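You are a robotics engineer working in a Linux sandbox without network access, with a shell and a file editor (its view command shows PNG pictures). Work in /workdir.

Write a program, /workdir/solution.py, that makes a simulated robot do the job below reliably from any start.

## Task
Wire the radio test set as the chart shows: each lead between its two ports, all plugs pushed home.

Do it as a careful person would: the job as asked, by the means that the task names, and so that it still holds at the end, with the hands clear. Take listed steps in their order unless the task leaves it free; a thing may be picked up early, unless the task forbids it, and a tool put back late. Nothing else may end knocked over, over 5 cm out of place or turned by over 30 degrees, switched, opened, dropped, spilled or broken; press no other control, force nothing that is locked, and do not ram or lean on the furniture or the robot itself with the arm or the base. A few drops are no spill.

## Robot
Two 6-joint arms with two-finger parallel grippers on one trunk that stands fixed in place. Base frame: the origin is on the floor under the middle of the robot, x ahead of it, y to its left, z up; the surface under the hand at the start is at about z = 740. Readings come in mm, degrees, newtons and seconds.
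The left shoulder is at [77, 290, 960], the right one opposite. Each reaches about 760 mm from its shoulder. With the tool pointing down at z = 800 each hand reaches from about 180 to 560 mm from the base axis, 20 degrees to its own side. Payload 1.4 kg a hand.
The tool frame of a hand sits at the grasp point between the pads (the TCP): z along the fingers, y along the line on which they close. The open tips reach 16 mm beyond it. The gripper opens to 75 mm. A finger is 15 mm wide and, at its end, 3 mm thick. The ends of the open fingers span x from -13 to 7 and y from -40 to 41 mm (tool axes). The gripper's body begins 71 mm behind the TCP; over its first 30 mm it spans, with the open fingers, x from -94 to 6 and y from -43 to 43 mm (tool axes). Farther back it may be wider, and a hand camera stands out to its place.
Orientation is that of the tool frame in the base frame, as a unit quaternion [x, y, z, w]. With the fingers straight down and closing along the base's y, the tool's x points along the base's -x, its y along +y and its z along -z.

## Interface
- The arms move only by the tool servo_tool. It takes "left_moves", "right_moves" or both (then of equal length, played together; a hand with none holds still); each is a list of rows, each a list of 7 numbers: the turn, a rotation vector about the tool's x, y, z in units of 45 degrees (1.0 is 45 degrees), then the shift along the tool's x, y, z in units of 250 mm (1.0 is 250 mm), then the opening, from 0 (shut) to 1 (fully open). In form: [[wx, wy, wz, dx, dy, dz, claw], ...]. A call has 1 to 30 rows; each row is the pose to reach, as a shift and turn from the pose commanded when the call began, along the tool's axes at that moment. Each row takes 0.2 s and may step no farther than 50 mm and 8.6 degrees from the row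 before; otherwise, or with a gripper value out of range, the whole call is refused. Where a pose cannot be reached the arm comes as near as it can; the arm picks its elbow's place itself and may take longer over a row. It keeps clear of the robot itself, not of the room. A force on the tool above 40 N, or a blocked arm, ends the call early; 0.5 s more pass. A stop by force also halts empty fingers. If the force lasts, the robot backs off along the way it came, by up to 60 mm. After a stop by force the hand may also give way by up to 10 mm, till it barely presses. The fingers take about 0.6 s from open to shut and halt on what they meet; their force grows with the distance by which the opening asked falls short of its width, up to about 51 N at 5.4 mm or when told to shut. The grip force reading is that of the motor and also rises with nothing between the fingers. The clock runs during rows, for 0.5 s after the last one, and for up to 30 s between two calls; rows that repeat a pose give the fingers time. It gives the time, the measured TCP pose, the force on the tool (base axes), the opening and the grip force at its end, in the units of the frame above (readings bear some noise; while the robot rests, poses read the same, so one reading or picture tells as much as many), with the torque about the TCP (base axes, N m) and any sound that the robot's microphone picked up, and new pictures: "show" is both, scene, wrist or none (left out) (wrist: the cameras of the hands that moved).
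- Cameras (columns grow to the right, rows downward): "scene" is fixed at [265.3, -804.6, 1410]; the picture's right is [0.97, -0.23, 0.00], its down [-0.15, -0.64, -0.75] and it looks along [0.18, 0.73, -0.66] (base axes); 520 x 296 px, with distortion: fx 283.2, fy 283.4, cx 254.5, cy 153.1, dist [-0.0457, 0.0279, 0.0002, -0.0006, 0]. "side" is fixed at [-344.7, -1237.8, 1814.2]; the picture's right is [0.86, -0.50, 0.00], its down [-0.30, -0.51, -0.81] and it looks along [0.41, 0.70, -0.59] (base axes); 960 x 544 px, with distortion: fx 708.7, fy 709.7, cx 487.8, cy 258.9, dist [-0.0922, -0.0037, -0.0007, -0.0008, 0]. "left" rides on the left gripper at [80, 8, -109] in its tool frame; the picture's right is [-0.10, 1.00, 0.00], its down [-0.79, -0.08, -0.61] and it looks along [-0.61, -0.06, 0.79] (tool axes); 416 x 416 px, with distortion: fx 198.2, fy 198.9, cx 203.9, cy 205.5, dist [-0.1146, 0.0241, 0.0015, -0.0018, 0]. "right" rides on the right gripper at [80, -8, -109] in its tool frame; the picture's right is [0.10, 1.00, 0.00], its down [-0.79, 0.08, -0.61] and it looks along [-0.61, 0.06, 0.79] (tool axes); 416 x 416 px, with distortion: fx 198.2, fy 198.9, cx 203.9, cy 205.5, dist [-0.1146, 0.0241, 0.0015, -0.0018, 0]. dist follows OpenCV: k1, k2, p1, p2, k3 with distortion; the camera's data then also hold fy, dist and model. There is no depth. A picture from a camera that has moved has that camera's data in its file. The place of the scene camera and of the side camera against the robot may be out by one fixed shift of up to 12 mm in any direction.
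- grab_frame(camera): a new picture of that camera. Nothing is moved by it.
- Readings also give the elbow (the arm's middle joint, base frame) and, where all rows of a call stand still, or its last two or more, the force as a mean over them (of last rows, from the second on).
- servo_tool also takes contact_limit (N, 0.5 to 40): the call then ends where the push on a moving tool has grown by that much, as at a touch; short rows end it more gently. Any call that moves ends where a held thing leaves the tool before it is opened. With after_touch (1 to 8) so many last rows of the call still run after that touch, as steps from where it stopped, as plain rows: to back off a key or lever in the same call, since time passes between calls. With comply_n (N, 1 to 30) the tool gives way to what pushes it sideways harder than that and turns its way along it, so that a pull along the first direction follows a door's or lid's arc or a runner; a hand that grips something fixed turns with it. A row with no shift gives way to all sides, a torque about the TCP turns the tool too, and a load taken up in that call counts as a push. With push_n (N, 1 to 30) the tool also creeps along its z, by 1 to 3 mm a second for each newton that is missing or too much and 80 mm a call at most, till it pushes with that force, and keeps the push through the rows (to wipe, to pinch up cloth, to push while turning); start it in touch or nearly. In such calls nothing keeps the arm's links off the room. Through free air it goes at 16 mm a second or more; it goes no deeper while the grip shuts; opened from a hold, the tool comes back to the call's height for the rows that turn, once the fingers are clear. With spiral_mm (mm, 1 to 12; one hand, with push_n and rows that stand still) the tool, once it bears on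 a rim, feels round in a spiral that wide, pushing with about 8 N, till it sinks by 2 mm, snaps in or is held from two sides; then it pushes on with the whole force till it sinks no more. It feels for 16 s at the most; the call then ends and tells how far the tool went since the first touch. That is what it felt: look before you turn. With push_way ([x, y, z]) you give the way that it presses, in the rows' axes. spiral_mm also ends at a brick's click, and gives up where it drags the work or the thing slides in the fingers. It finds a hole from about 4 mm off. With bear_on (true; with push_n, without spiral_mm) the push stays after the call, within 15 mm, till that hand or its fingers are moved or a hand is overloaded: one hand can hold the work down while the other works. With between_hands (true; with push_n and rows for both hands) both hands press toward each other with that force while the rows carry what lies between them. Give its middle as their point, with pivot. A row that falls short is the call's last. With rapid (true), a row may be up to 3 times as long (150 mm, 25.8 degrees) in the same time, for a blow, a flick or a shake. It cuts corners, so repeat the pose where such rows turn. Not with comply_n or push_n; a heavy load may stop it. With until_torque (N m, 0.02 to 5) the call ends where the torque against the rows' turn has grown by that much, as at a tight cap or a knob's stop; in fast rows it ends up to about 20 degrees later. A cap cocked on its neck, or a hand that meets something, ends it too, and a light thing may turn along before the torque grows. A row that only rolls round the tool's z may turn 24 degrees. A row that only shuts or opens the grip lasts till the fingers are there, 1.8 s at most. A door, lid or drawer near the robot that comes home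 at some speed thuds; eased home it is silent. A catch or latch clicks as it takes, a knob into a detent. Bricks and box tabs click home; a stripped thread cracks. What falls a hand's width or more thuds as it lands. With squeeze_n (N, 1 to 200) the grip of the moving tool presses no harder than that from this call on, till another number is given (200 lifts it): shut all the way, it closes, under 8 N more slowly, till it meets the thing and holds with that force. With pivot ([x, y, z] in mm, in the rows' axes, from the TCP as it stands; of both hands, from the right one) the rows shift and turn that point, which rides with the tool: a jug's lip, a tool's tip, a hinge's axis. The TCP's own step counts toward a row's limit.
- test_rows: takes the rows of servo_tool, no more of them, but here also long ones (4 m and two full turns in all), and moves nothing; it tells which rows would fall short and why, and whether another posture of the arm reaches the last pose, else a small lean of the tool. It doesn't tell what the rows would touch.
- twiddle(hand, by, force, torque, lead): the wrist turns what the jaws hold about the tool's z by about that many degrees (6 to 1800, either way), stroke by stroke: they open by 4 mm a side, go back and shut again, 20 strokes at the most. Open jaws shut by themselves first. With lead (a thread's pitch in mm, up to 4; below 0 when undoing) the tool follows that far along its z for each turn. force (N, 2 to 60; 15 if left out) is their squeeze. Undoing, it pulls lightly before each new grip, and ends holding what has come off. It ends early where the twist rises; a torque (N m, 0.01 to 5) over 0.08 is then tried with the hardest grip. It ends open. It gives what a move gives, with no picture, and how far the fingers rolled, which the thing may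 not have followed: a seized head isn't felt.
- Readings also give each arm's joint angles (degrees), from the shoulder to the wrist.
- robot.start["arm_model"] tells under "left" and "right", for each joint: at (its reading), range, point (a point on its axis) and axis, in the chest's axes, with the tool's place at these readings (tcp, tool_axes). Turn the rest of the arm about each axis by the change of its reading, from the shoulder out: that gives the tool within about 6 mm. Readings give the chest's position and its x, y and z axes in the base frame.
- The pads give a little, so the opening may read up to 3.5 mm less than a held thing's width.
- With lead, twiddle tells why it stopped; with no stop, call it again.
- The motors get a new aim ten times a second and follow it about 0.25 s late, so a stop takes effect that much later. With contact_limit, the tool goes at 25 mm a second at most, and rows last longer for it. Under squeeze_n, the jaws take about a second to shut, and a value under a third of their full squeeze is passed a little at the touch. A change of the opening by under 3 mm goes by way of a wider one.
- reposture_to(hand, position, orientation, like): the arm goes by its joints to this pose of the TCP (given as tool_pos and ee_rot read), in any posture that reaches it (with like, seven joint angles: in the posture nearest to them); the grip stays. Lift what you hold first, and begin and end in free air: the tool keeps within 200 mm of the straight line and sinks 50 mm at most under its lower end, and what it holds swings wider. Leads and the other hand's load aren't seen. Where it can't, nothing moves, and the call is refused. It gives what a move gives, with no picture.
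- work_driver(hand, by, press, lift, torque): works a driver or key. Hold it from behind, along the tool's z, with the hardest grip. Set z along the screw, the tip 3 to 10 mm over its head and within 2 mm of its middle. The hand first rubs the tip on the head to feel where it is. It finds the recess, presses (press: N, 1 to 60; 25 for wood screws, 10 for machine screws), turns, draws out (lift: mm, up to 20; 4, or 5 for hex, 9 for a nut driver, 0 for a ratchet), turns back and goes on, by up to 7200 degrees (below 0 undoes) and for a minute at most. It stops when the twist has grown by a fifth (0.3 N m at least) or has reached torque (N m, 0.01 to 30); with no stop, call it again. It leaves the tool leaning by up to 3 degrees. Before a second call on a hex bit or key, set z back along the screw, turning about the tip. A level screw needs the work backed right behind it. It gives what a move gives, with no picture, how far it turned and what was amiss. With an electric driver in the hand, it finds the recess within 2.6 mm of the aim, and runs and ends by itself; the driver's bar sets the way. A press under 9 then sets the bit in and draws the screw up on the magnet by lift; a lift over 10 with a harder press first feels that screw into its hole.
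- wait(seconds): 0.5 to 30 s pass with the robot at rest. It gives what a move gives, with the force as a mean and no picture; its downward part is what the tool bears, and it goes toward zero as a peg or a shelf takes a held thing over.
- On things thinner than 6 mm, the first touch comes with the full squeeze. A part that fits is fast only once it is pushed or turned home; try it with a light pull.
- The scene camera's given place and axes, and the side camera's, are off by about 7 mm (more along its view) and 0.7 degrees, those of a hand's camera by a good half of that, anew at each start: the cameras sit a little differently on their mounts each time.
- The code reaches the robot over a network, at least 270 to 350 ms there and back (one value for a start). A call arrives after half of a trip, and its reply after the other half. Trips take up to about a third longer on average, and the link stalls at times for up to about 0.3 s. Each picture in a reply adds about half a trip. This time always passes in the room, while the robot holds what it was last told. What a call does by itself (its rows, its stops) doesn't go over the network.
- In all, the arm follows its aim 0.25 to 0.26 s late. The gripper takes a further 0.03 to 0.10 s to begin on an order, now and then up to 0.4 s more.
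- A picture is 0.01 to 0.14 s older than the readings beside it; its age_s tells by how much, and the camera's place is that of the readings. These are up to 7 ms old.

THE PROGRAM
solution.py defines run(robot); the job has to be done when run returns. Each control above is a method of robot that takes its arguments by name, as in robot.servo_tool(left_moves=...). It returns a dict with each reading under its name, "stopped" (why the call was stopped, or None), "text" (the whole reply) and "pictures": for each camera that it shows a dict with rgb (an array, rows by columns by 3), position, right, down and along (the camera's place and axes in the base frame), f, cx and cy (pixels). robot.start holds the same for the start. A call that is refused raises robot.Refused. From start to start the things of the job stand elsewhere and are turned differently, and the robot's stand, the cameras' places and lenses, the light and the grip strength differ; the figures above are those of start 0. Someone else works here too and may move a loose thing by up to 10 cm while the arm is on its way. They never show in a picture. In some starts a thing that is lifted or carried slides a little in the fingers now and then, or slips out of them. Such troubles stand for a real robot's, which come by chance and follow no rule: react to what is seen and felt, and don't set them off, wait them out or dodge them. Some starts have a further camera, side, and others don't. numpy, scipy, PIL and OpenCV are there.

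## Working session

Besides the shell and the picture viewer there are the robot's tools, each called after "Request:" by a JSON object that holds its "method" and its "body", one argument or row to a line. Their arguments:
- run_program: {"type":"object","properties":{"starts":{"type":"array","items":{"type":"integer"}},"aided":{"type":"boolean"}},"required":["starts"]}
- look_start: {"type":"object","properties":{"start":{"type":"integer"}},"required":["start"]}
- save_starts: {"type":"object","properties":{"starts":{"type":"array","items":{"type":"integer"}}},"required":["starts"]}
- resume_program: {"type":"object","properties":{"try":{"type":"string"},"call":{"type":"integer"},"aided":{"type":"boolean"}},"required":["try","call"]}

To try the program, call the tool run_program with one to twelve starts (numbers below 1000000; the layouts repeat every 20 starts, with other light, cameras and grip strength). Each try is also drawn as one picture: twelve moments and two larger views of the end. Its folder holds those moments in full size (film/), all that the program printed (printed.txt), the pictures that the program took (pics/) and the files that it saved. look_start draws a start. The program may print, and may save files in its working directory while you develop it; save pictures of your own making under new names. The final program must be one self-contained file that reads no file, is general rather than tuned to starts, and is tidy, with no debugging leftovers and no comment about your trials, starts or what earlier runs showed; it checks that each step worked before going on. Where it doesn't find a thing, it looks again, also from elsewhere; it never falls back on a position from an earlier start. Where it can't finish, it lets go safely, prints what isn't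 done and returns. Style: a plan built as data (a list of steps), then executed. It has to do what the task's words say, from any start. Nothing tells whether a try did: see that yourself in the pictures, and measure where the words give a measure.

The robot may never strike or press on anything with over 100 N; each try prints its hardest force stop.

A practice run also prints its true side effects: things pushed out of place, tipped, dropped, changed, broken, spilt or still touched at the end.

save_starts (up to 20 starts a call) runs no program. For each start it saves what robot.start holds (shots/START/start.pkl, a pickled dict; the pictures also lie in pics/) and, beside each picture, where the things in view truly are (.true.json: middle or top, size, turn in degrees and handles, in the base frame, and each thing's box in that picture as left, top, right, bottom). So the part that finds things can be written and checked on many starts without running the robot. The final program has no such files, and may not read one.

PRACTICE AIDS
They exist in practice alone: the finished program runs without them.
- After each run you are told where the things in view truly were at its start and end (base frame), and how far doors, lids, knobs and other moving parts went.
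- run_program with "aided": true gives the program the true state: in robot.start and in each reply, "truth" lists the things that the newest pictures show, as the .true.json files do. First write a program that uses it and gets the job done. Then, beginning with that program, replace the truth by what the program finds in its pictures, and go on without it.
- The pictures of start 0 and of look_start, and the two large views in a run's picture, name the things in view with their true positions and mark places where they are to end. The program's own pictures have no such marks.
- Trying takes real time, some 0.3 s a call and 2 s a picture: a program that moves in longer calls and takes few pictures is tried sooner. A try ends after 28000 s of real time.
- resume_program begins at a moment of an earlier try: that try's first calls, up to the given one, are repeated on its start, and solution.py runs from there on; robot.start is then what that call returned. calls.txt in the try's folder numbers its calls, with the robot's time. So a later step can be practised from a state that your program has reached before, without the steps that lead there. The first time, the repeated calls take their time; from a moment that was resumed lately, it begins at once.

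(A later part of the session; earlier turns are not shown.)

View /workdir/v/out.png

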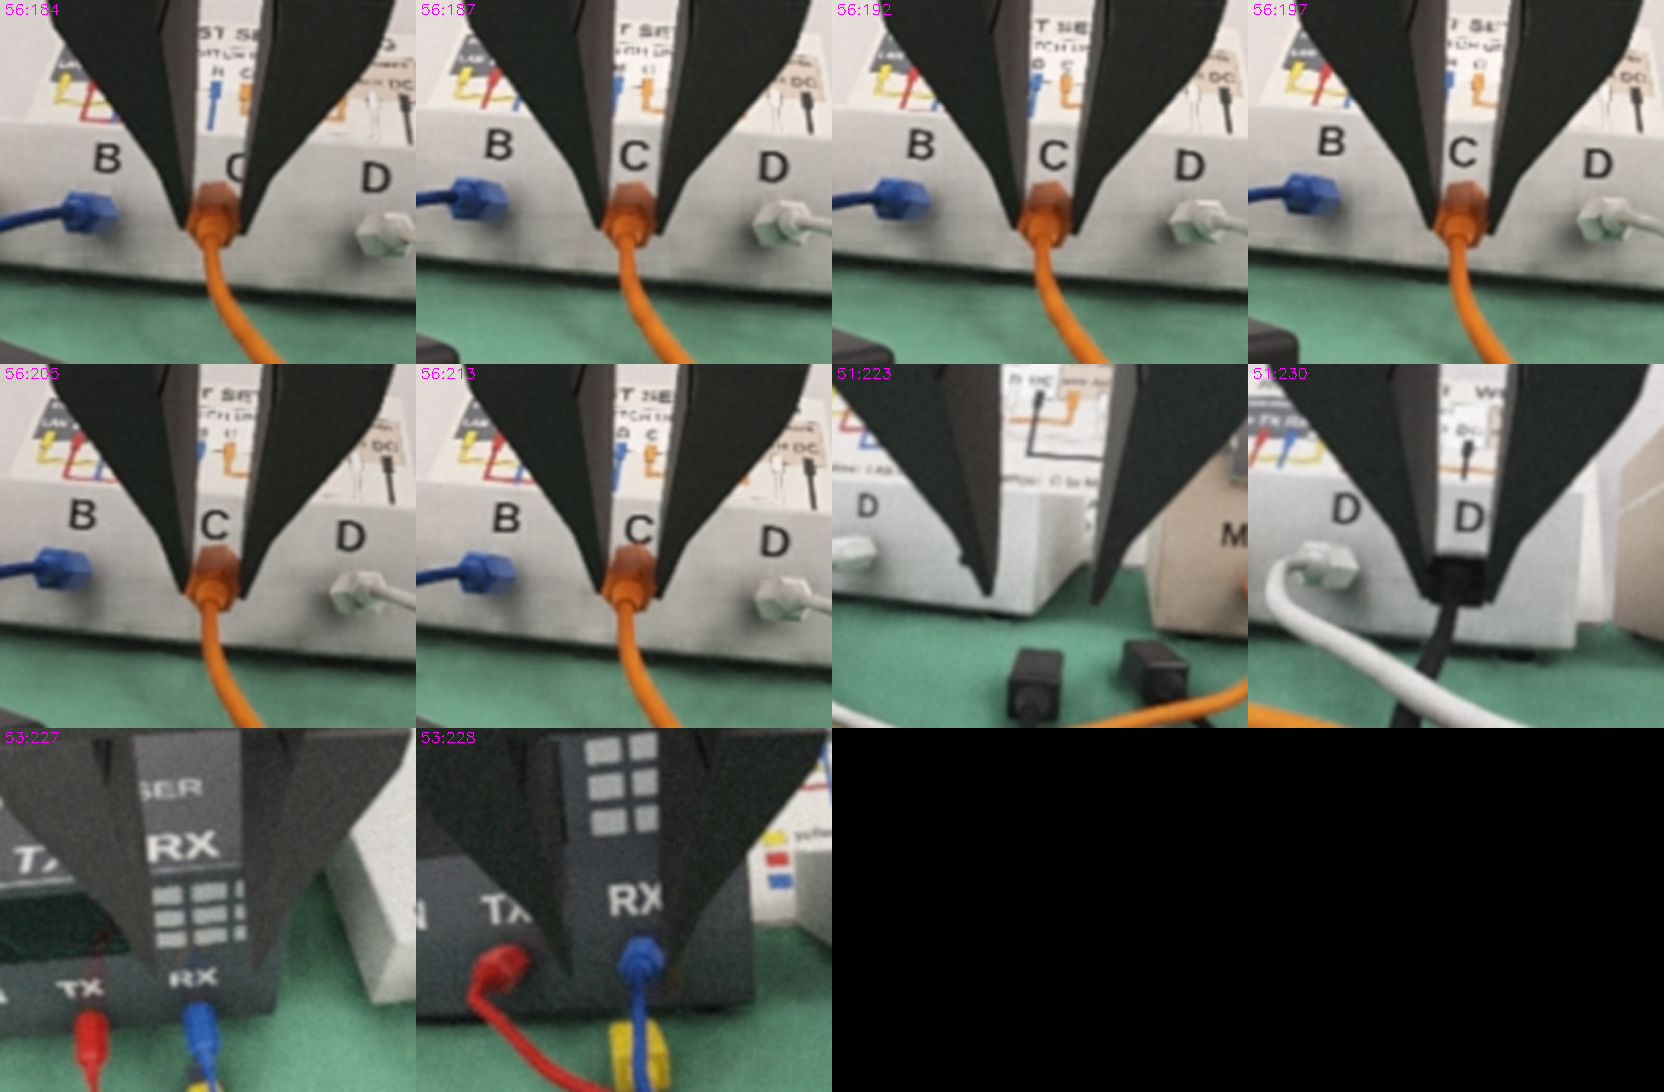

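View /workdir/runs/023_start47/film.png

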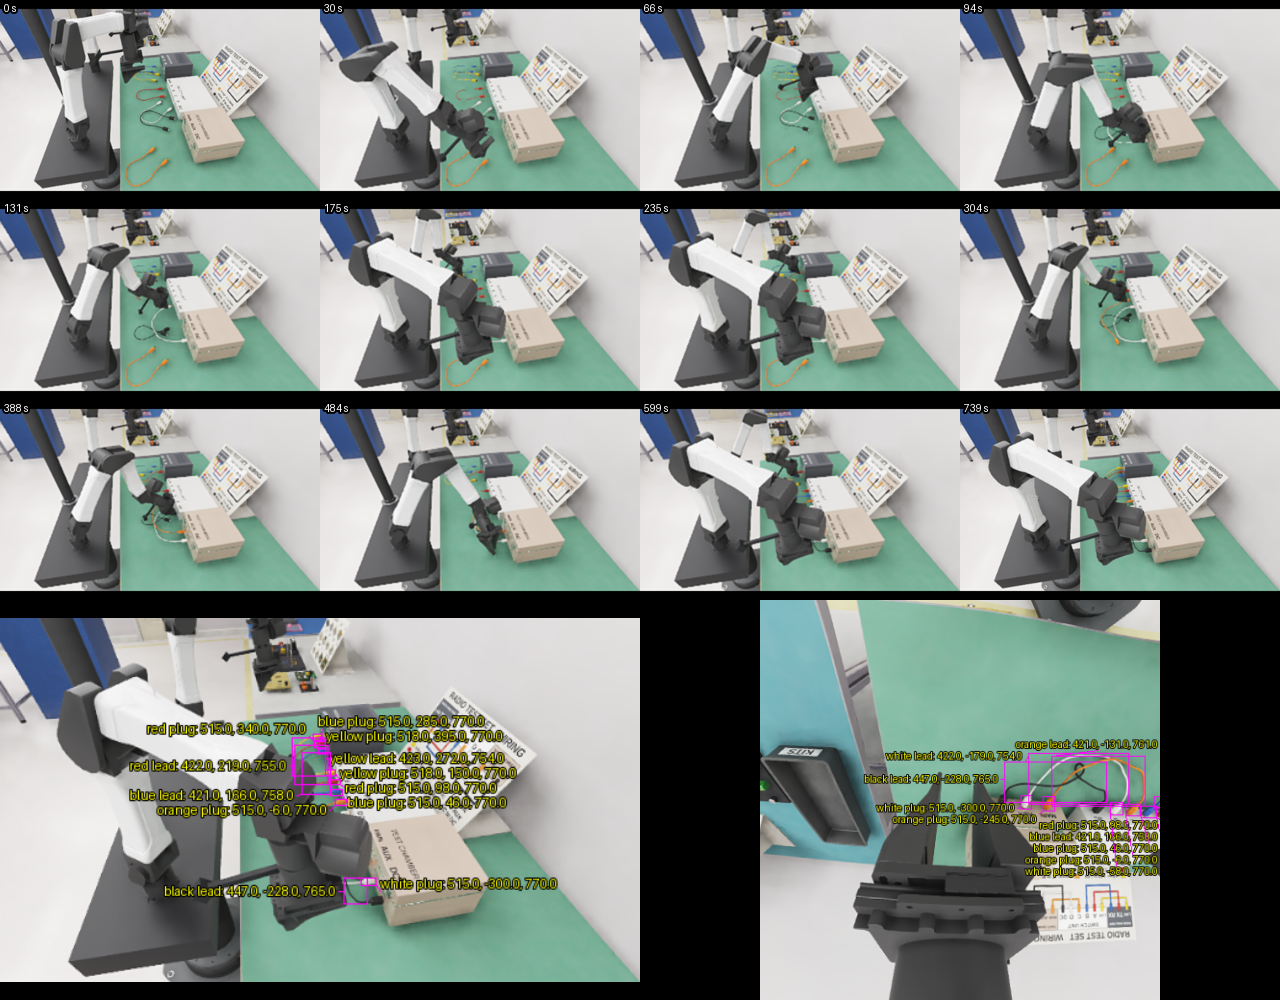

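```bash
cd /workdir; wc -l src/*; cat build.sh; cat src/4_job.py
```

```text
  216 src/1_model.py
  469 src/2_vision.py
  412 src/3_arm.py
  787 src/4_job.py
 1884 total
#!/bin/bash
# build.sh [job file] : development build with notes and the recorder; build.sh final : the plain program
cd /workdir
if [ "$1" = final ]; then cat src/1_model.py src/2_vision.py src/3_arm.py src/4_job.py | grep -v '# dev$' > solution.py
else cat src/1_model.py src/2_vision.py src/3_arm.py src/4_job.py dev/notes.py $1 > main.py; cat main.py dev/wrap.py > solution.py; fi
python -c "import solution"
# ------------------------------------------------------------------ ways to take a plug

WORK_LEAN = 48.0    # with this lean the camera clears the mat and the fingers clear a unit's face
WORK = hand_pose((-14, 0, 9.6), 0, WORK_LEAN)   # the hand on a plug that it is to plug in
FINGERTIP = (0, 0, 16)
FINGER_SIDE = np.array([(x, 0, z) for z in range(16, -36, -1) for x in np.linspace(-6 - .75 * (16 - z), 6, 12)])
SPRING = 48.0       # by so many degrees at most a cable turns its plug back when that is let go
DROOP = 1.2         # by so many degrees a plug's nose hangs down in the fingers


@dataclass(frozen=True)
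class Grip:
    """A way to take a plug: to plug it in ("work"), or to "drag", "tow" or "lift" it to a better place."""
    kind: str
    cost: float         # for its awkwardness and for what is in the fingers' way
    spot: np.ndarray    # the place taken, in the plug's frame
    hand: np.ndarray    # the hand's pose in the plug's frame
    width: float        # of what it takes
    span: tuple         # from where to where about the spot the fingers would catch a hanging lead
    retreat: float = 0.0    # how far the plug is drawn back from under a lead before it is lifted


# The hand moves as if to put the plug at a place; the plug, which follows its cable too, comes to rest near it.
Move = namedtuple("Move", "cost place rest")
Choice = namedtuple("Choice", "cost arm grip move")


def finger_span(lean, height):
    """From where to where about its tip a finger reaches below some height."""
    xs, _, zs = carry(hand_pose(lean=lean), FINGER_SIDE - FINGERTIP).T
    xs = xs[zs < zs.min() + height]
    return xs.min() - 3, xs.max() + 3


def obstruction(around, spot, lean, width, span, rise=0.0):
    """A cost for what lies or hangs where the open fingers come down."""
    frame = around.plug @ spot
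    return (3 * around.area(around.low, frame, *finger_span(lean, 4), width + 12, 3) * (.1 if rise else 1)
            + 3 * around.area(around.tall, frame, *finger_span(lean, 16), width + 18, 12)
            + 3 * around.hung(frame, *span, width + 11) + .45 * around.hung(frame, *finger_span(lean, 28), width + 24))


def raising(around, grip, kind):
    """A grip as one for taking the plug up: at once, or after drawing it back from under a lead."""
    over_nose, behind = around.hung(around.plug, 7, 28, 16), around.hung(around.plug, -46, -14, 27)
    return [replace(grip, kind=kind, cost=grip.cost + more, retreat=retreat)
            for retreat, more in ((0, 3 * over_nose), (35, 10 + .3 * over_nose + behind))]


def working_grips(around):
    """The ways to take a plug for plugging it in."""
    spot, span = pose((-2, 0, 0)), (-11, 9)
    return raising(around, Grip("work", obstruction(around, spot, WORK_LEAN, 16, span), spot, WORK, 16, span), "work")


def pinch(lean, rise=0.0):
    """The hand's pose with its fingertips just over the mat, under a frame at the height of a lying plug."""
    hand = hand_pose(lean=lean) @ pose((0, 0, -16))
    return shifted(hand, (0, 0, MAT_Z + 1.4 + rise - PLUG_Z - carry(hand, FINGER_SIDE)[:, 2].min()))


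def shifting_grips(around, lifting):
    """The ways to take a plug, by its body or its cable, for moving it to a better place."""
    spots = [("drag", pose((x, 0, 0)), 16, abs(x)) for x in (0, 7, -7)]
    for k, frame in enumerate(around.cable[1:]):
        frame = inverse(around.plug) @ frame
        spots.append(("drag" if k < 2 else "tow", pose((*frame[:2, 3], 0), heading(frame)), 4.5, 40 + 4 * k))
    grips = []
    for (kind, frame, width, cost), lean, turn in product(spots, (4, 18, 33, 48), (0, 180)):
        spot, span = frame @ pose(yaw=turn), finger_span(lean, 18)
        for rise in (0, 3.5) if width == 16 and lean < 20 else (0,):
            awkwardness = 45 + cost + abs(lean - 15) / 3 + turn / 9 + 5 * rise
            total = awkwardness + obstruction(around, spot, lean, width, span, rise)
            grips.append(Grip(kind, total, spot, spot @ pinch(lean, rise), width, span))
            grips += raising(around, grips[-1], "lift") if lifting and width == 16 else []
    return grips


def level(plug):
    return pose((*plug[:2, 3], PLUG_Z), heading(plug))


def hover(hand):
    return shifted(hand @ pose((0, 0, -8)), (0, 0, 30))


# ------------------------------------------------------------------ ways to move a plug


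def leave(around, place, cost):
    """The move that leaves a plug at a place, where its cable turns it back."""
    cable = around.cable[:7]
    pull = place[:2, 3] - carry(cable[-1], (10 * len(cable) - 80, 0, 0))[:2]
    spring = np.clip(wrapped(bearing(pull) - heading(place)), -SPRING, SPRING)
    return Move(cost + .5 * max(0, 70 - np.linalg.norm(pull)), place, place @ pose(yaw=spring))


def drags(around, target):
    """Short moves along the mat, with or without a turn toward the port."""
    plug, moves = around.plug, []
    turn = wrapped(heading(target) - heading(plug))
    for shift, share in product(grid(6) * 18, (0, 1, 1.5) if abs(turn) > 25 else (0,)):
        place = pose(plug[:3, 3] + (*shift, 0), heading(plug) + np.clip(share * turn, -130, 130))
        move = leave(around, place, .25 * np.linalg.norm(shift) + 4 * share)
        if shift.any() or abs(wrapped(heading(move.rest) - heading(plug))) > 25:
            moves.append(move)
    return moves


def tows(around, grip, seats):
    """Pulls on the cable. The more of it there is between hand and plug, the more the plug swings into its wake."""
    hold, length, moves = around.plug @ grip.spot, np.linalg.norm(grip.spot[:3, 3]), []
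    for shift in np.c_[grid(6) * 22, np.zeros(13 ** 2)]:
        way, end = np.linalg.norm(shift), shifted(hold, shift)
        angle = wrapped(bearing(-shift) - bearing((around.plug - hold)[:, 3]))
        if way > 40 and abs(angle) < 75 and all(
                gap(hold, seat) > 110 and gap(end, seat) < max(gap(hold, seat), 365 - length) for seat in seats):
            left = 2 * np.degrees(np.arctan(np.tan(np.radians(angle / 2)) * np.exp(-way / length)))
            swing = (angle - left) * np.clip((length - 50) / 60, 0, 1)
            rest = pose(end[:3, 3], swing) @ shifted(around.plug, -hold[:3, 3])
            passing = max(around.hung(each, -12, 12, 14) for each in line(around.plug, rest, 15, 90))
            moves.append(Move(.25 * way + .2 * abs(angle) + .4 * passing, shifted(around.plug, shift), rest))
    return moves


def lifts(around, site, target):
    """Moves over the other leads to the front of the port, where a further view shows the site."""
    moves = [leave(around, level(target @ pose((-x, y, 0))), 45 + .1 * abs(y))
             for x, y in product(range(60, 170, 18), range(-108, 109, 18))]
    return [move._replace(cost=move.cost + .7 * site.hung(move.rest, -70, -26, 12))
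            for move in moves if gap(move.place, around.plug) > 50]


def hindrance(around, grip, place):
    """A cost for what the fingers brush on their way along the mat, and for turning a plug by its cable."""
    lever = max(np.linalg.norm(grip.spot[:3, 3]) - 20, 0)
    return .03 * lever * abs(wrapped(heading(place) - heading(around.plug))) + sum(
        around.hung(each @ grip.spot, *grip.span, grip.width + 18)
        + .1 * around.area(around.tall, each, -20, 25, 24, 12) for each in line(around.plug, place, 15, 40))


# ------------------------------------------------------------------ the work

AIMS = ((0, 3.5), (0, 5), (1.7, 5), (-1.7, 5), (0, 2), (0, 7))    # where to feel for a port: to its left and above it
PUSHES = ((15, 0), (21, 2.5))   # newtons, and the degrees by which the plug is rocked meanwhile
CARRY_Z = MAT_Z + 64    # a hand at this height takes a plug over the other leads
LEAD_REACH = 335.0  # how far from its port a lead's other plug can lie
OVERHUNG = .4       # a plug that a lead will hang over more nearly than this is moved beforehand
RISKY = 400.0   # a grasp that costs more is likely to catch another lead
GRASPS = 7          # for one plug, before the others get their turn
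ROUNDS = 7


class Job:
    """The steps of the work. Each tells whether it went well."""

    def __init__(self, robot):
        self.scene = Scene()
        self.arms = {side: Arm(robot, side, self.scene) for side in ("left", "right")}
        self.parked = set()
        self.loose = {colour: [] for colour in CHART}   # where loose plugs were last seen
        self.attempts = []      # where the hand has tried to take things, twice if in vain
        self.pressed = set()    # the ports whose plugs have been pushed in again
        self.proud = []         # the ports whose plugs were last seen to stand out
        self.crowding = Counter()   # how much the second lead lies in the way of the first one's plugs

    # -- getting about

    def clearance(self, hand):
        return self.scene.clearance(carry(hand, HAND))

    def can_go(self, arm, hand, spare=8.0):
        """Whether a hand gets to a pose and keeps clear of the units there, with some millimetres to spare."""
        return (arm.placed and not meets_stand(hand, spare - 20)
                and self.clearance(hand) > 3 + spare and arm.reaches(hand, spare))

    def arms_for(self, y, habit=120):
        """The arms, the nearer first; the one at work counts as so much nearer."""
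        return sorted(self.arms.values(), key=lambda arm: abs(arm.points[0, 1] - y) + habit * (arm.side in self.parked))

    def arms_at(self, colour, port):
        """The arms that can plug into a port."""
        seat = self.scene.seat(colour, port)
        return [arm for arm in self.arms_for(seat[1, 3], 30) if arm.placed and
                all(arm.reaches(seat @ pose((x, 0, 0), 0, tilt) @ WORK) for x, tilt in ((12, 0), (-23, 9)))]

    def travel(self, arm, goal, **options):
        """Move the empty hand, over the units if need be and with the other arm out of the way."""
        for other in self.arms:
            if other != arm.side:
                self.park(other)
        self.parked.discard(arm.side)
        return arm.move(*self.route(arm.tool, goal), **options)

    def route(self, start, goal):
        needed = min(12, self.clearance(start) - 1, self.clearance(goal) - 1)
        for lift in (None, 0, 30, 70, 120):
            way = [start, goal]
            if lift is not None:
                z = max(start[2, 3], goal[2, 3]) + lift
                way[1:1] = [shifted(end, (-.3 * (z - end[2, 3]), 0, z - end[2, 3])) for end in way if z > end[2, 3]]
            if all(self.clearance(hand) > needed for a, b in zip(way, way[1:]) for hand in line(a, b, 12)):
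                break
        return way[1:]

    def park(self, side):
        arm = self.arms[side]
        rest = hand_pose((310, np.sign(arm.points[0, 1]) * 470, 960), 0, 10)
        for _ in range(2):
            if side not in self.parked:
                arm.move(*self.route(arm.tool, rest), rest=0)
                if gap(arm.tool, rest) < 60:
                    self.parked.add(side)
        return side in self.parked

    def look_down(self, spot, heights=(825, 890)):
        """A view from above of a spot on the mat, or None if no hand gets there."""
        for back, lean in ((5, 5), (45, 15), (-45, 0), (100, 30)):
            for z in heights:
                hand = hand_pose((spot[0] - back, spot[1], z + lean), 0, lean)
                for arm in self.arms_for(spot[1]):
                    if self.can_go(arm, hand):
                        arm.claw = JAW
                        self.travel(arm, hand, show="wrist")
                        return arm.look()
        return None

    # -- finding things

    def survey(self, side):
        """Find the units, and from them and its own fingers where this hand truly is."""
        arm, scene, out = self.arms[side], self.scene, 1 if side == "left" else -1
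        wanted = {"switch", "analyser" if out > 0 else "chamber"}
        views = []
        for x, y, z, yaw in ((370, 170, 850, 0), (370, 350, 850, -15), (370, 10, 850, 10),
                             (350, 90, 880, 0), (380, 260, 830, -25), (350, 430, 880, 0), (350, -60, 880, 0)):
            if len(views) >= 3 and arm.placed and wanted <= set(scene.found):
                break
            self.travel(arm, hand_pose((x, out * y - 20, z), out * yaw, 40), rest=3, show="wrist")
            views.append(arm.picture())
            if len(views) == 3:
                arm.tool_in_camera = find_tool(views, arm.tool_in_camera, arm.opening)
            for view in views if len(views) >= 3 else []:
                if view.hand is None or len(view.agreeing) < 2:
                    arm.predict(view)
                    for name in UNITS:
                        if not arm.placed or name not in scene.found:
                            scene.search(view, name, not scene.found)
                    if arm.placed:
                        scene.learn(view, (7, 4))
        note(arm, "survey", side, [len(view.agreeing) for view in views], scene.found, scene.state[-9:])  # dev
        return arm.placed and wanted <= set(scene.found)

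    def take_stock(self):
        """Note the loose plugs, and which leads lie in the way of which."""
        for y in (-320, -100, 100, 320):
            view = self.look_down(carry(self.scene.face("switch"), (-115, y, 0)), (875, 830))
            for colour in CHART if view else ():
                for plug in self.sightings(view, colour, .55):
                    if len(self.loose[colour]) < 2 and all(gap(plug, other) > 25 for other in self.loose[colour]):
                        self.loose[colour].append(plug)
                        around = Surroundings(view, colour, plug)
                        for other, mask in around.leads.items():
                            self.crowding[colour, other] += min(around.area(mask, plug, -15, 10, 36, 3) / 40, 1)
        note(None, "stock", {c: [brief(p) for p in self.loose[c]] for c in CHART}, {k: round(v, 1) for k, v in self.crowding.items() if v > .1})  # dev
        return all(len(plugs) == 2 for plugs in self.loose.values())

    def sightings(self, view, colour, least):
        """The loose plugs of a lead in a view, the surest first."""
        seats = self.scene.seats(colour)
        found = sorted(find_plugs(view, colour, self.scene.on_mat), key=lambda each: -each[1])
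        view.fits = [round(float(fit), 2) for _, fit in found]  # dev
        return [level(plug) for plug, fit in found if fit > least and
                all(gap(plug, seat) < 470 and np.linalg.norm(view.project(plug[:3, 3]) - view.project(seat[:3, 3])) > 10
< truncated lines 287-517 >
...             if self.close_on(arm, hand):
                        arm.move(shifted(arm.tool, (0, 0, 5)), shifted(end, (0, 0, 5)), pace=10, touch=True)
                    self.set_free(arm, opening)
                    return True
        return False

    def clear(self, colour, coming):
        """Move a lead's plugs from where the first of the leads that come before it is going to hang."""
        def overhung(plug):
            return self.overhang(coming[:1], plug) > OVERHUNG

        for port, plug in self.awaited(colour).items():
            if plug is not None and plug is self.pick_out(colour, port) and overhung(plug):
                note(None, "== clear", colour, port, coming)  # dev
                around = self.locate(colour, port)
                choice = around and overhung(around.plug) and self.choose(around, colour, port, 0, coming)
                if choice and choice.cost < RISKY and not overhung(choice.move.rest):
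                    chosen(around, choice)  # dev
                    self.shift(colour, around.plug, choice)
        return True

    # -- plugging in

    @staticmethod
    def in_hand(view, colour, held):
        """The plug's pose in the tool's frame, set right by a picture."""
        view.sort_colours(.4)
        guess = view.pose @ view.arm.tool_in_camera @ held
        rolled = guess @ pose(roll=30 if SHAPES[colour] is HEX and view.opening < 13.4 else 0)
        plug, fit = fit_plug(view, colour, rolled, (.5, .7, 2.5, 3, 1, 1), 5, True)
        up = carry(inverse(guess), plug[:3, 3])[2]
        note(view.arm, "in hand", round(float(fit), 2), round(float(up), 1))  # dev
        return held @ pose((0, 0, up - np.clip(up / 2, -1, 1))) if fit > .33 else held

    def plug_in(self, arm, colour, port, grip, held):
        """Bring the held plug to its port, feel for the hole and push it home."""
        scene, shape = self.scene, SHAPES[colour]

        def goal(depth, left=0.0, up=0.0, tilt=shape.tilt):
            """The hand's pose with the plug's tip so far inside the port."""
            return scene.port(port) @ pose((depth, left, up), 0, tilt) @ pose((-shape.tip, 0, 0)) @ inverse(held)

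        def tip():
            return carry(inverse(scene.port(port)) @ arm.tool @ held, (shape.tip, 0, 0))

        start = self.lift_off(arm, grip, held)
        going = arm.move(*start, *self.route(start[-1], goal(-32, 0, 22)), goal(-14, 0, 5), pace=22, show="wrist")
        drifts, lack = [0.0], 0.0   # how far the tip slid sideways, and by how much it fell short of the hole's height
        for left, up in AIMS:
            if not going or arm.opening < 9:
                break
            view = arm.look()
            held = self.in_hand(view, colour, held)
            note(arm, "standoff", view.agreeing.count(port[0]), tip())  # dev
            left, up = left - np.mean(drifts), max(up - lack, 0)
            arm.settle(goal(-4, left, up), carry(held, (shape.tip, 0, 0)), (2.5, .7, 1.5), 4)
            depth, first_left, first_up = tip()
            note(arm, "ready", tip())  # dev
            if np.hypot(first_left - left, first_up - up) > 7:     # a caught lead holds the hand back
                break
            # Pressed on the face above the port, the tip slides down with the soft wrist till the hole takes it.
            steps = np.arange(1.5, 7.6 + max(up, 4) - depth, 1.5)
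            arm.follow([shifted(arm.tool, step * scene.port(port)[:3, 0]) for step in steps], touch=True, idle=.25)
            depth, left, up = tip()
            note(arm, "probe", tip())  # dev
            if (up > -4.5 or (len(drifts) > 1 and up > -9)) and self.push_home(
                    arm, lambda depth, tilt: goal(depth, left, up, tilt), shape, depth, shape.tilt):
                return True
            drifts.append((left - first_left) * np.clip(first_up / max(first_up - up, 1), 0, 1))
            lack = up + 1 if up > 2 else 0.0
            depth, left, up = tip()
            if depth < 4:   # the tip is on the face, which tells how far it stands out of the fingers
                held = held @ pose((np.clip(.5 - depth, -2, 3), 0, 0))
            popped = scene.popped
            going = arm.move(goal(-6, left, up), goal(-14, 0, 5), pace=4, show="wrist")
            scene.popped = popped
        return False

    def push_home(self, arm, goal, shape, depth, tilt, pushes=PUSHES):
        """Level the plug under a light push, then push till it is heard to snap in."""
        way = (goal(0, -6) @ inverse(WORK))[:3, 0]
        home = shape.tip - shape.shoulder + 1
        rows = [(goal(depth + 1, tilt * share), 5) for share in (.75, .5, .25, 0)]
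        for force, rocking in pushes:
            rows += [(goal(home, 0), force * share) for share in (.45, .65, .85)]
            rows += [(goal(home, rocking * side), force) for side in (1, 1, -1, -1, 0)]
            rows += [(goal(home, 0), force * share) for share in (.7, .35, .1, 0)]
            arm.follow([hand for hand, _ in rows], pushes=[way * push for _, push in rows], touch=True, rest=1)
            note(arm, "push", arm.heard, rel(goal(home, 0) @ inverse(WORK), arm.tool @ inverse(WORK)))  # dev
            if "snap" in arm.heard:
                return True
            if arm.opening < 9 or gap(arm.tool, goal(home, 0)) > 10:
                break
            rows = []
        return False

    def connect(self, colour, port):
        """Get one plug of a lead into its port, moving it clear of other things first if need be."""
        moves = pulls = 0
        for _ in range(GRASPS):
            if port in self.scene.plugged:
                break
            if max(arm.reply["clock"] for arm in self.arms.values()) > 2000: return False  # dev
            around = self.locate(colour, port)
            choice = around and self.choose(around, colour, port, moves)
            if (choice is None or choice.cost > RISKY) and pulls < 2:
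                pulls += 1
                if self.draw_out(colour, port):
                    continue
            if choice is None:
                break
            chosen(around, choice)  # dev
            _, arm, grip, move = choice
            if move:
                moves += self.shift(colour, around.plug, choice)
            elif (held := self.take(arm, colour, around.plug, grip)) is None:
                continue
            elif self.plug_in(arm, colour, port, grip, held):
                self.scene.plugged.add(port)
                self.let_go(arm)
            else:
                place = around.plug @ pose((-grip.retreat, 0, 0))
                self.lay_down(arm, colour, grip, place, place)
        return port in self.scene.plugged

    # -- checking the work

    def seated(self, view, colour, port):
        """How far a view shows a plug to stand out beyond its seat and how askew, or None if it shows none there."""
        seat = self.scene.seat(colour, port)
        guesses = [seat @ pose((-out, 0, 0), roll=roll) for out in (0, 5) for roll in (0, 30)]
        plug, fit = max((fit_plug(view, colour, guess, (5, 2, .7, 10, 2, 6), 4) for guess in guesses),
                        key=lambda each: each[1])
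        plug = inverse(seat) @ plug
        note(view.arm, "seat", colour, port, round(float(fit), 2), np.r_[-plug[0, 3], heading(plug)])  # dev
        return (-plug[0, 3], abs(heading(plug))) if fit > .4 and abs(plug[1, 3]) < 7 else None

    def open_port(self, view, port):
        name, label = port
        hole = (0, UNITS[name].offset(label), PORT_HEIGHT)
        return any(np.allclose(point, hole) for _, point, _ in find_marks(view, name, self.scene.face(name), 3))

    def inspect(self):
        """Look at all ports. A plug that stands out or askew is pushed in again; one that is gone is to be done anew.

        Tells whether all was found in order.
        """
        scene = self.scene
        popped, scene.popped = scene.popped, False
        due = {port: colour for colour, ports in CHART.items() for port in ports}
        standing, empty = {}, set()
        groups = [(name, unit.ports[k:k + 3]) for name, unit in UNITS.items() for k in range(0, len(unit.ports), 3)]
        for name, labels in sorted(groups, key=lambda group: scene.port((group[0], group[1][1]))[1, 3]):
            for shift in ((-42, 0, 0), (-70, 45, 0), (-70, -45, 0)):
                ports = [(name, label) for label in labels if (name, label) not in {*standing, *empty}]
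                view = ports and self.look_down(carry(scene.port((name, labels[1])), shift))
                for port in ports if view else ():
                    if self.open_port(view, port):
                        empty.add(port)
                    elif (found := self.seated(view, due[port], port)) is not None:
                        standing[port] = found
        if popped:
            self.pressed.clear()
        self.proud = [port for port, (out, _) in standing.items() if out > 3.5]
        doubtful = [port for port, (out, askew) in standing.items() if port in self.proud or port not in scene.plugged
                    or (port not in self.pressed and (out > 1.2 or askew > 4.5))]
        scene.plugged = set(standing) if popped else (scene.plugged - empty) | set(standing)
        for port in doubtful:
            self.pressed.add(port)
            self.press(due[port], port, standing[port][0])
        return not (doubtful or self.open_ports())

    def press(self, colour, port, out):
        """Take a plug where it sticks in its port and push."""
        shape = SHAPES[colour]
        home = shape.tip - shape.shoulder

        def goal(depth, tilt=0.0):
            return self.scene.seat(colour, port) @ pose((depth - home, 0, 0), 0, tilt) @ WORK

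        for arm in self.arms_at(colour, port)[:1]:
            arm.claw = JAW
            self.travel(arm, hover(goal(home - out)), show="wrist")
            arm.look()
            arm.settle(shifted(goal(home - out), (0, 0, 15)), FINGERTIP, (3, 1.5, 4), 12)
            arm.settle(goal(home - out), FINGERTIP, (2, 1.2, 1.5))
            arm.grip(0)
            note(arm, "PRESS", colour, port, arm.opening, arm.miss(goal(home - out), FINGERTIP))  # dev
            if arm.opening > 9:
                self.push_home(arm, goal, shape, home - out, 0, PUSHES if port in self.proud else PUSHES[:1])
            self.let_go(arm)

    # -- the plan

    def bow(self, colour):
        """The line, from left to right, in which a lead hangs once it is plugged in."""
        a, b = (self.scene.port(port)[:2, 3] for port in CHART[colour])
        angle = np.linspace(0, np.pi, 30)[:, None]
        return (a + b) / 2 + (a - b) / 2 * np.cos(angle) + np.abs(np.sin(angle)) ** .7 * (-137, 0)

    def overhang(self, leads, plug):
        """How nearly any of some leads will hang over a plug: from 0 to 1."""
        distances = [np.linalg.norm(self.bow(colour) - carry(plug, (4, 0, 0))[:2], axis=1).min() for colour in leads]
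        return np.exp(-(min(distances, default=np.inf) / 33) ** 2)

    def encloses(self, leads, frame):
        """Whether a place lies within the bow of any of some leads."""
        x, y = frame[:2, 3]
        return any(np.interp(y, bow[::-1, 1], bow[::-1, 0], np.inf, np.inf) < x for bow in map(self.bow, leads))

    def open_ports(self):
        return [(colour, port) for colour, ports in CHART.items() for port in ports if port not in self.scene.plugged]

    def awaited(self, colour):
        """A lead's open ports in the order of work, each with where its plug should lie by then, if that is known."""
        plugs = {port: self.pick_out(colour, port) for port in CHART[colour] if port not in self.scene.plugged}
        if len(self.loose[colour]) < 2:
            return plugs
        # Begin with the end that drags the other one least astray.
        outward = {port: sign * (self.scene.port(port)[1, 3] - plugs[port][1, 3]) for sign, port in zip((1, -1), plugs)}
        first, second = sorted(plugs, key=outward.get, reverse=bool(min(outward.values()) < -40))
        end, trailing = self.scene.port(first), plugs[second]
        if gap(end, trailing) > LEAD_REACH:
            trailing = shifted(trailing, (end - trailing)[:3, 3] * (1 - LEAD_REACH / gap(end, trailing)))
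        return {first: plugs[first], second: trailing}

    def wiring_plan(self):
        """The steps for the open ports, in the order in which the leads are least in each other's way."""
        leads = {colour: self.awaited(colour) for colour, _ in self.open_ports()}
        trouble = {(first, later): self.crowding[first, later]
                   + sum(self.overhang([first], plug) for plug in leads[later].values() if plug is not None)
                   for first, later in permutations(leads, 2)}
        order = min(permutations(leads), key=lambda order: sum(map(trouble.get, combinations(order, 2))))
        steps = []
        for k, colour in enumerate(order):
            steps += [("clear", order[later], order[k:later]) for later in range(k + 1, len(order))]
            # An end that failed gets another go before further leads are hung over it.
            steps += [("connect", colour, port) for port in [*leads[colour], *leads[colour]][:3]]
        return steps + [("inspect",)]

    def execute(self, plan):
        """Carry out the steps, and give those that failed."""
        failed = []
        for step in plan:
            step[0] == "clear" or (step[0] == "connect" and step[2] in self.scene.plugged) or note(None, "==", *step)  # dev
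            if not getattr(self, step[0])(*step[1:]):
                note(None, "FAILED", *step)  # dev
                failed.append(step)
        return failed

    def release(self, side):
        """Leave whatever a hand still holds on the mat."""
        arm = self.arms[side]
        if arm.claw == 0:
            back = shifted(arm.tool, (-40, 0, 0))
            arm.move(back, shifted(back, (0, 0, MAT_Z + 20 - back[2, 3])), pace=10, touch=True)
            self.let_go(arm)
        return arm.opening > 9


SURVEY = [("survey", "left"), ("survey", "right")]
WITHDRAW = [("release", "left"), ("release", "right"), ("park", "left"), ("park", "right")]


def run(robot):
    job = Job(robot)
    try:
        job.execute(job.execute(SURVEY))
        if len(job.scene.found) == len(UNITS):
            job.execute([("take_stock",)])
            for _ in range(ROUNDS):
                if not job.execute(job.wiring_plan()):
                    break
    except robot.Refused as refusal:
        print("The robot refused a move:", refusal)
    for step in job.execute(WITHDRAW):
        print("Not done:", *step)
    for colour, (unit, label) in job.open_ports():
        print(f"Not done: the {colour} lead is not in the {unit}'s port {label}.")
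    for unit, label in job.proud:
        print(f"Not done: the plug in the {unit}'s port {label} was last seen standing out.")
    if not job.open_ports() and not job.proud:
        print("All six leads are plugged in.")
```

```bash
cd /workdir; sed -n 270,525p src/4_job.py
```

```text
        seats = self.scene.seats(colour)
        found = sorted(find_plugs(view, colour, self.scene.on_mat), key=lambda each: -each[1])
        view.fits = [round(float(fit), 2) for _, fit in found]  # dev
        return [level(plug) for plug, fit in found if fit > least and
                all(gap(plug, seat) < 470 and np.linalg.norm(view.project(plug[:3, 3]) - view.project(seat[:3, 3])) > 10
                    for seat in seats)][:2 - len(seats)]

    def pick_out(self, colour, port):
        """Of a lead's loose plugs, the one that goes to this port without crossing the cable."""
        outer = max if port == CHART[colour][0] else min
        return outer(self.loose[colour], key=lambda plug: plug[1, 3], default=None)

    def lookouts(self, colour):
        """Spots on the mat about which a lead may lie, the likeliest first."""
        middle = np.mean([self.scene.port(end)[:3, 3] for end in CHART[colour]], axis=0) - (100, 0, 0)
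        spots = [self.scene.face("switch") @ pose((x, y, 0)) for x in (-70, -190) for y in range(-480, 481, 160)]
        spots = [spot[:3, 3] for spot in spots if all(gap(spot, seat) < 430 for seat in self.scene.seats(colour))]
        return sorted(spots, key=lambda spot: np.linalg.norm(spot - middle))

    def locate(self, colour, port):
        """Find the plug for a port and what lies about it, searching the mat if it is not where it was."""
        spots = self.lookouts(colour)
        for tries in range(len(spots) + 3):
            plug = self.pick_out(colour, port)
            if plug is None and not spots:
                break
            spot = spots.pop(0) if plug is None else plug[:3, 3]
            view = self.look_down(spot, (825, 890) if plug is not None else (875, 830))
            seen = self.sightings(view, colour, .45 if tries < 3 else .33) if view else []
            if view and plug is not None and all(gap(plug, new) > 45 for new in seen):
                partly_hidden, fit = fit_plug(view, colour, plug, ON_MAT, 4)
                seen += [level(partly_hidden)] if fit > .3 else []
                view.fits.append(("again", round(float(fit), 2)))  # dev
            unseen = [old for old in self.loose[colour]
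                      if np.linalg.norm(old[:2, 3] - spot[:2]) > 130 and all(gap(old, new) > 45 for new in seen)]
            self.loose[colour] = (seen + unseen)[:2 - len(self.scene.seats(colour))]
            plug = self.pick_out(colour, port)
            view and note(view.arm, "locate", len(view.agreeing), view.fits, [brief(p) for p in self.loose[colour]])  # dev
            if any(plug is new for new in seen) and (np.linalg.norm(plug[:2, 3] - spot[:2]) < 50 or tries > 3):
                return Surroundings(view, colour, plug)
        return None

    # -- taking a plug and laying it down

    def staleness(self, hand):
        """A cost for trying a grasp that is much like earlier ones."""
        apart = [np.r_[carry(hand, FINGERTIP) - carry(old, FINGERTIP), 25 * twist_of(inverse(old) @ hand)[3:]]
                 for old in self.attempts if gap(old, hand) < 30]
        return sum(45 * np.exp(-each @ each / 9 ** 2) for each in apart)

    def choose(self, around, colour, port, moves=0, coming=()):
        """The best way to take a plug, and where to move it if it isn't plugged in at once.

        Each move made so far counts against a further one. With leads coming, it is only moved out of their way.
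        """
        grips = shifting_grips(around, not coming) + ([] if coming else working_grips(around))
        costs = [grip.cost + self.staleness(around.plug @ grip.hand) + 25 * moves * (grip.kind != "work")
                 for grip in grips]
        plugging = self.arms_at(colour, port)
        choices, tried, known = [], Counter(), {}
        for cost, grip in sorted(zip(costs, grips), key=lambda each: each[0]):
            hand, sort = around.plug @ grip.hand, (grip.kind, *grip.spot[:2, 3])
            if any(choice.cost <= cost + 20 * (grip.kind != "work") for choice in choices) or tried[sort] >= 3:
                continue
            stations = hand, hover(hand), hover(around.plug @ pose((-grip.retreat, 0, 0)) @ grip.hand)
            arm = next((arm for arm in (plugging if grip.kind == "work" else self.arms_for(hand[1, 3]))
                        if all(self.can_go(arm, station, 0) for station in stations)), None)
            if arm and grip.kind == "work":
                choices.append(Choice(cost, arm, grip, None))
            elif arm:
                tried[sort] += 1
                key = sort if grip.kind == "tow" else grip.kind
                if key not in known:
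                    known[key] = self.good_moves(around, grip, colour, port, coming)
                ways = [(cost + move.cost + (grip.kind != "lift" and hindrance(around, grip, move.place)), move)
                        for move in known[key]]
                choices += [next((Choice(total, arm, grip, move) for total, move in sorted(ways, key=lambda way: way[0])
                                  if self.can_carry(arm, grip, around.plug, move.place)), Choice(np.inf, *[None] * 3))]
        return min((choice for choice in choices if choice.arm), key=lambda choice: choice.cost, default=None)

    def good_moves(self, around, grip, colour, port, coming):
        """The moves with a grip after which a plug would lie free and handy for plugging in, with their costs."""
        site, target, seats = around, self.scene.port(port), self.scene.seats(colour)
        if grip.kind == "lift":
            view = self.look_down(carry(target, (-100, 0, 0)))
            site = view and Surroundings(view, colour)
            moves = lifts(around, site, target) if site else []
        else:
            moves = drags(around, target) if grip.kind == "drag" else tows(around, grip, seats)
        rated = [Move(cost + site.crowding(rest) + self.bother(colour, port, around.plug, rest, coming), place, rest)
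                 for cost, place, rest in moves if self.scene.room_at(rest) > 55 and rest[0, 3] > 300
                 and all(gap(rest, seat) < max(290, gap(around.plug, seat)) for seat in seats)]
        plugging, handy, others = self.arms_at(colour, port), [], []
        for move in sorted(rated, key=lambda move: move.cost)[:250 if grip.kind == "drag" else 40]:
            if any(self.can_go(arm, hover(move.rest @ WORK)) and self.can_go(arm, move.rest @ WORK) for arm in plugging):
                handy.append(move)
            else:
                others.append(move._replace(cost=move.cost + (70 if coming else 140)))
            if len(handy) == 30:
                break
        return handy + others[:15]

    def bother(self, colour, port, plug, rest, coming):
        """A cost for how awkwardly a plug that is moved to some rest would lie for its way to the port."""
        target = self.scene.port(port)
        # A plug that is taken from within a lead's bow to a port beyond it winds its own cable round that lead.
        foreign = [lead for lead in (*coming, *self.scene.strung())
                   if lead != colour and not self.encloses([lead], target)]
        cost = 60 * self.encloses(foreign, rest) + 250 * self.overhang(coming, rest)
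        for seat in self.scene.seats(colour):   # beyond its other end's port it would lie across its own cable
            before, after = (np.sign((target - seat)[1, 3]) * (each - seat)[1, 3] for each in (plug, rest))
            cost += 2 * max(0, min(before, 40) - after)
        return cost + .05 * gap(rest, target) + .4 * abs(wrapped(heading(rest) - heading(target)))

    def can_carry(self, arm, grip, plug, place):
        way = [hover(place)] if grip.kind == "lift" else line(plug, place, 15, 20)
        return self.can_go(arm, place @ grip.hand, 0) and all(
            self.scene.clearance(np.vstack([carry(each @ grip.hand, HAND), carry(each, (27, 0, 0))])) > 2
            for each in way)

    def close_on(self, arm, goal):
        """Bring the open fingers down to a goal on the mat and shut them, unless something holds them up."""
        arm.settle(shifted(goal, (0, 0, 15)), FINGERTIP, (3, 1.5, 4), 12)
        for depth in (-.3, -1, -1.7):
            arm.creep(shifted(goal, (0, 0, depth)), FINGERTIP, touch=True)
            along, left, up = arm.miss(goal, FINGERTIP)
            note(arm, "down", np.r_[along, left, up])  # dev
            if (abs(along) < 3.5 and abs(left) < 3 and up < 1.2) or up > 6:
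                break
        if up < 3:
            arm.grip(0)
            note(arm, "shut", arm.opening)  # dev
        return up < 3

    def take(self, arm, colour, plug, grip):
        """Close the fingers on a plug. Gives its pose in the tool's frame, or None with the hand clear."""
        arm.claw = opening = grip.width + 10
        self.attempts.append(plug @ grip.hand)
        if self.travel(arm, hover(plug @ grip.hand), show="wrist"):
            view = arm.look()
            seen, fit = fit_plug(view, colour, plug, (2, 8, 1.5, 8, 2, 3), 10)
            note(arm, "hover", len(view.agreeing), round(float(fit), 2), rel(plug, seen))  # dev
            if fit < .12 and view.shows(carry(plug, box((-12, 12), (-7, 7), (0,)))).all():
                return None
            goal = (level(seen) if fit > .4 else plug) @ grip.hand
            if self.close_on(arm, goal) and (11 if grip.kind in ("work", "lift") else 0) <= arm.opening < 15.8:
                along, _, up = arm.miss(goal, FINGERTIP)
                self.loose[colour] = [other for other in self.loose[colour] if other is not plug]
                return inverse(grip.hand) @ pose((-along, 0, -up), 0, -DROOP)
            self.set_free(arm, opening)
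        self.attempts.append(plug @ grip.hand)
        return None

    def let_go(self, arm, opening=JAW):
        arm.grip(opening)
        arm.move(shifted(arm.tool @ pose((0, 0, -22)), (0, 0, 28)), pace=14, rest=0)

    def set_free(self, arm, opening):
        """Let go on the mat. Its cable can twist a plug till it jams between the fingers: feel for that."""
        place = arm.tool
        for wider in (48, 70):
            self.let_go(arm, opening)
            arm.grip(0)
            if arm.opening < 1:
                break
            note(arm, "WEDGED", arm.opening)  # dev
            arm.move(place, pace=10, touch=True)
            opening = wider
        else:
            self.let_go(arm, opening)
        arm.claw = JAW

    def lift_off(self, arm, grip, held):
        """The way that takes a held plug away from the units, from under other leads and up."""
        back = np.clip(50 - self.scene.room_at(arm.tool), 0, 15)
        back += 15 * (self.scene.room_at(arm.tool @ held @ pose((26, 0, 0))) < 35)
        drawn = arm.tool @ held @ pose((-max(back, grip.retreat), 0, 0)) @ inverse(held)
        lifted = shifted(drawn, (0, 0, 4 if grip.retreat else 12))
        return [lifted, shifted(lifted, (-back / 2, 0, max(0, CARRY_Z - lifted[2, 3])))]

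    def lay_down(self, arm, colour, grip, place, rest):
        """Carry the held plug to a place and leave it there. A plug that is lost is noted where the hand is."""
        hand, high = place @ grip.hand, grip.kind in ("work", "lift")
        z = CARRY_Z if high else hand[2, 3] + 7
        way = [shifted(end, (0, 0, z - end[2, 3])) for end in (arm.tool, hand)]
        if grip.kind == "lift":
            start = self.lift_off(arm, grip, inverse(grip.hand))
            way = start + self.route(start[-1], way[-1])
        if grip.kind == "work" and arm.opening < .8:
            rest = level(arm.tool)
        elif not arm.move(*way, shifted(hand, (0, 0, 1)), pace=16 if high else 10, touch=True):
            rest = level(arm.tool @ inverse(grip.hand))
        self.loose[colour].append(rest)
        self.set_free(arm, grip.width + 10)

    def shift(self, colour, plug, choice):
        """Move a plug to a better place."""
        taken = self.take(choice.arm, colour, plug, choice.grip) is not None
        if taken:
            self.lay_down(choice.arm, colour, choice.grip, choice.move.place, choice.move.rest)
        return taken

    def cable_pulls(self, colour, port):
        """Holds on a lead's cable, each with the fingers' opening and some pulls, the most promising first."""
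        plug, seats, holds = self.pick_out(colour, port), self.scene.seats(colour), []
        for spot in self.lookouts(colour)[:4] if plug is None else [plug[:3, 3] - (60, 0, 0)]:
            view = self.look_down(spot, (875, 830))
            around = view and Surroundings(view, colour)
            for frame, clutter in find_cable(view, colour) if view else ():
                pulls = []
                for shift in product((-45, -85, -125), (0, -60, 60), (0,)):
                    end = shifted(frame, shift)
                    if all(gap(end, seat) < max(gap(frame, seat) + 40, 230) for seat in seats):
                        brushed = sum(around.hung(each, -15, 15, 30) for each in line(frame, end, 15))
                        pulls.append((brushed + shift[0] + .2 * gap(end, self.scene.port(port)), shift))
                pulls = sorted(pulls)[:5]
                cost = 300 * clutter + (self.scene.room_at(frame) if plug is None else gap(frame, plug))
                cost += sum(np.interp(gap(frame, seat), (80, 120, 250), (500, 130, 0)) for seat in seats)
                for lean, turn, askew in product((18, 33, 48), (0, 180), (0, 40, -40)):
                    hand = frame @ pose(yaw=turn + askew) @ pinch(lean)
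                    holds += [(cost + more + 2 * abs(askew) + self.staleness(hand), hand, 16 + abs(askew) / 4, shift)
                              for more, shift in pulls]
        return [hold[1:] for hold in sorted(holds, key=lambda hold: hold[0])]

    def draw_out(self, colour, port):
        """Pull a lead into the open by its cable, for a plug that is hidden or can't be got at."""
        for hand, opening, shift in self.cable_pulls(colour, port):
            end = shifted(hand, shift)
            for arm in self.arms_for(hand[1, 3]):
                if all(self.can_go(arm, station, 0) for station in (hand, end, hover(hand))):
                    note(arm, "DRAW OUT", brief(hand @ hand_pose()), opening, shift)  # dev
                    arm.claw = opening
                    self.attempts.append(hand)
                    self.travel(arm, hover(hand), show="wrist")
                    arm.look()
                    if self.close_on(arm, hand):
                        arm.move(shifted(arm.tool, (0, 0, 5)), shifted(end, (0, 0, 5)), pace=10, touch=True)
                    self.set_free(arm, opening)
                    return True
        return False

    def clear(self, colour, coming):
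        """Move a lead's plugs from where the first of the leads that come before it is going to hang."""
        def overhung(plug):
            return self.overhang(coming[:1], plug) > OVERHUNG

        for port, plug in self.awaited(colour).items():
            if plug is not None and plug is self.pick_out(colour, port) and overhung(plug):
                note(None, "== clear", colour, port, coming)  # dev
                around = self.locate(colour, port)
                choice = around and overhung(around.plug) and self.choose(around, colour, port, 0, coming)
                if choice and choice.cost < RISKY and not overhung(choice.move.rest):
                    chosen(around, choice)  # dev
                    self.shift(colour, around.plug, choice)
        return True
```

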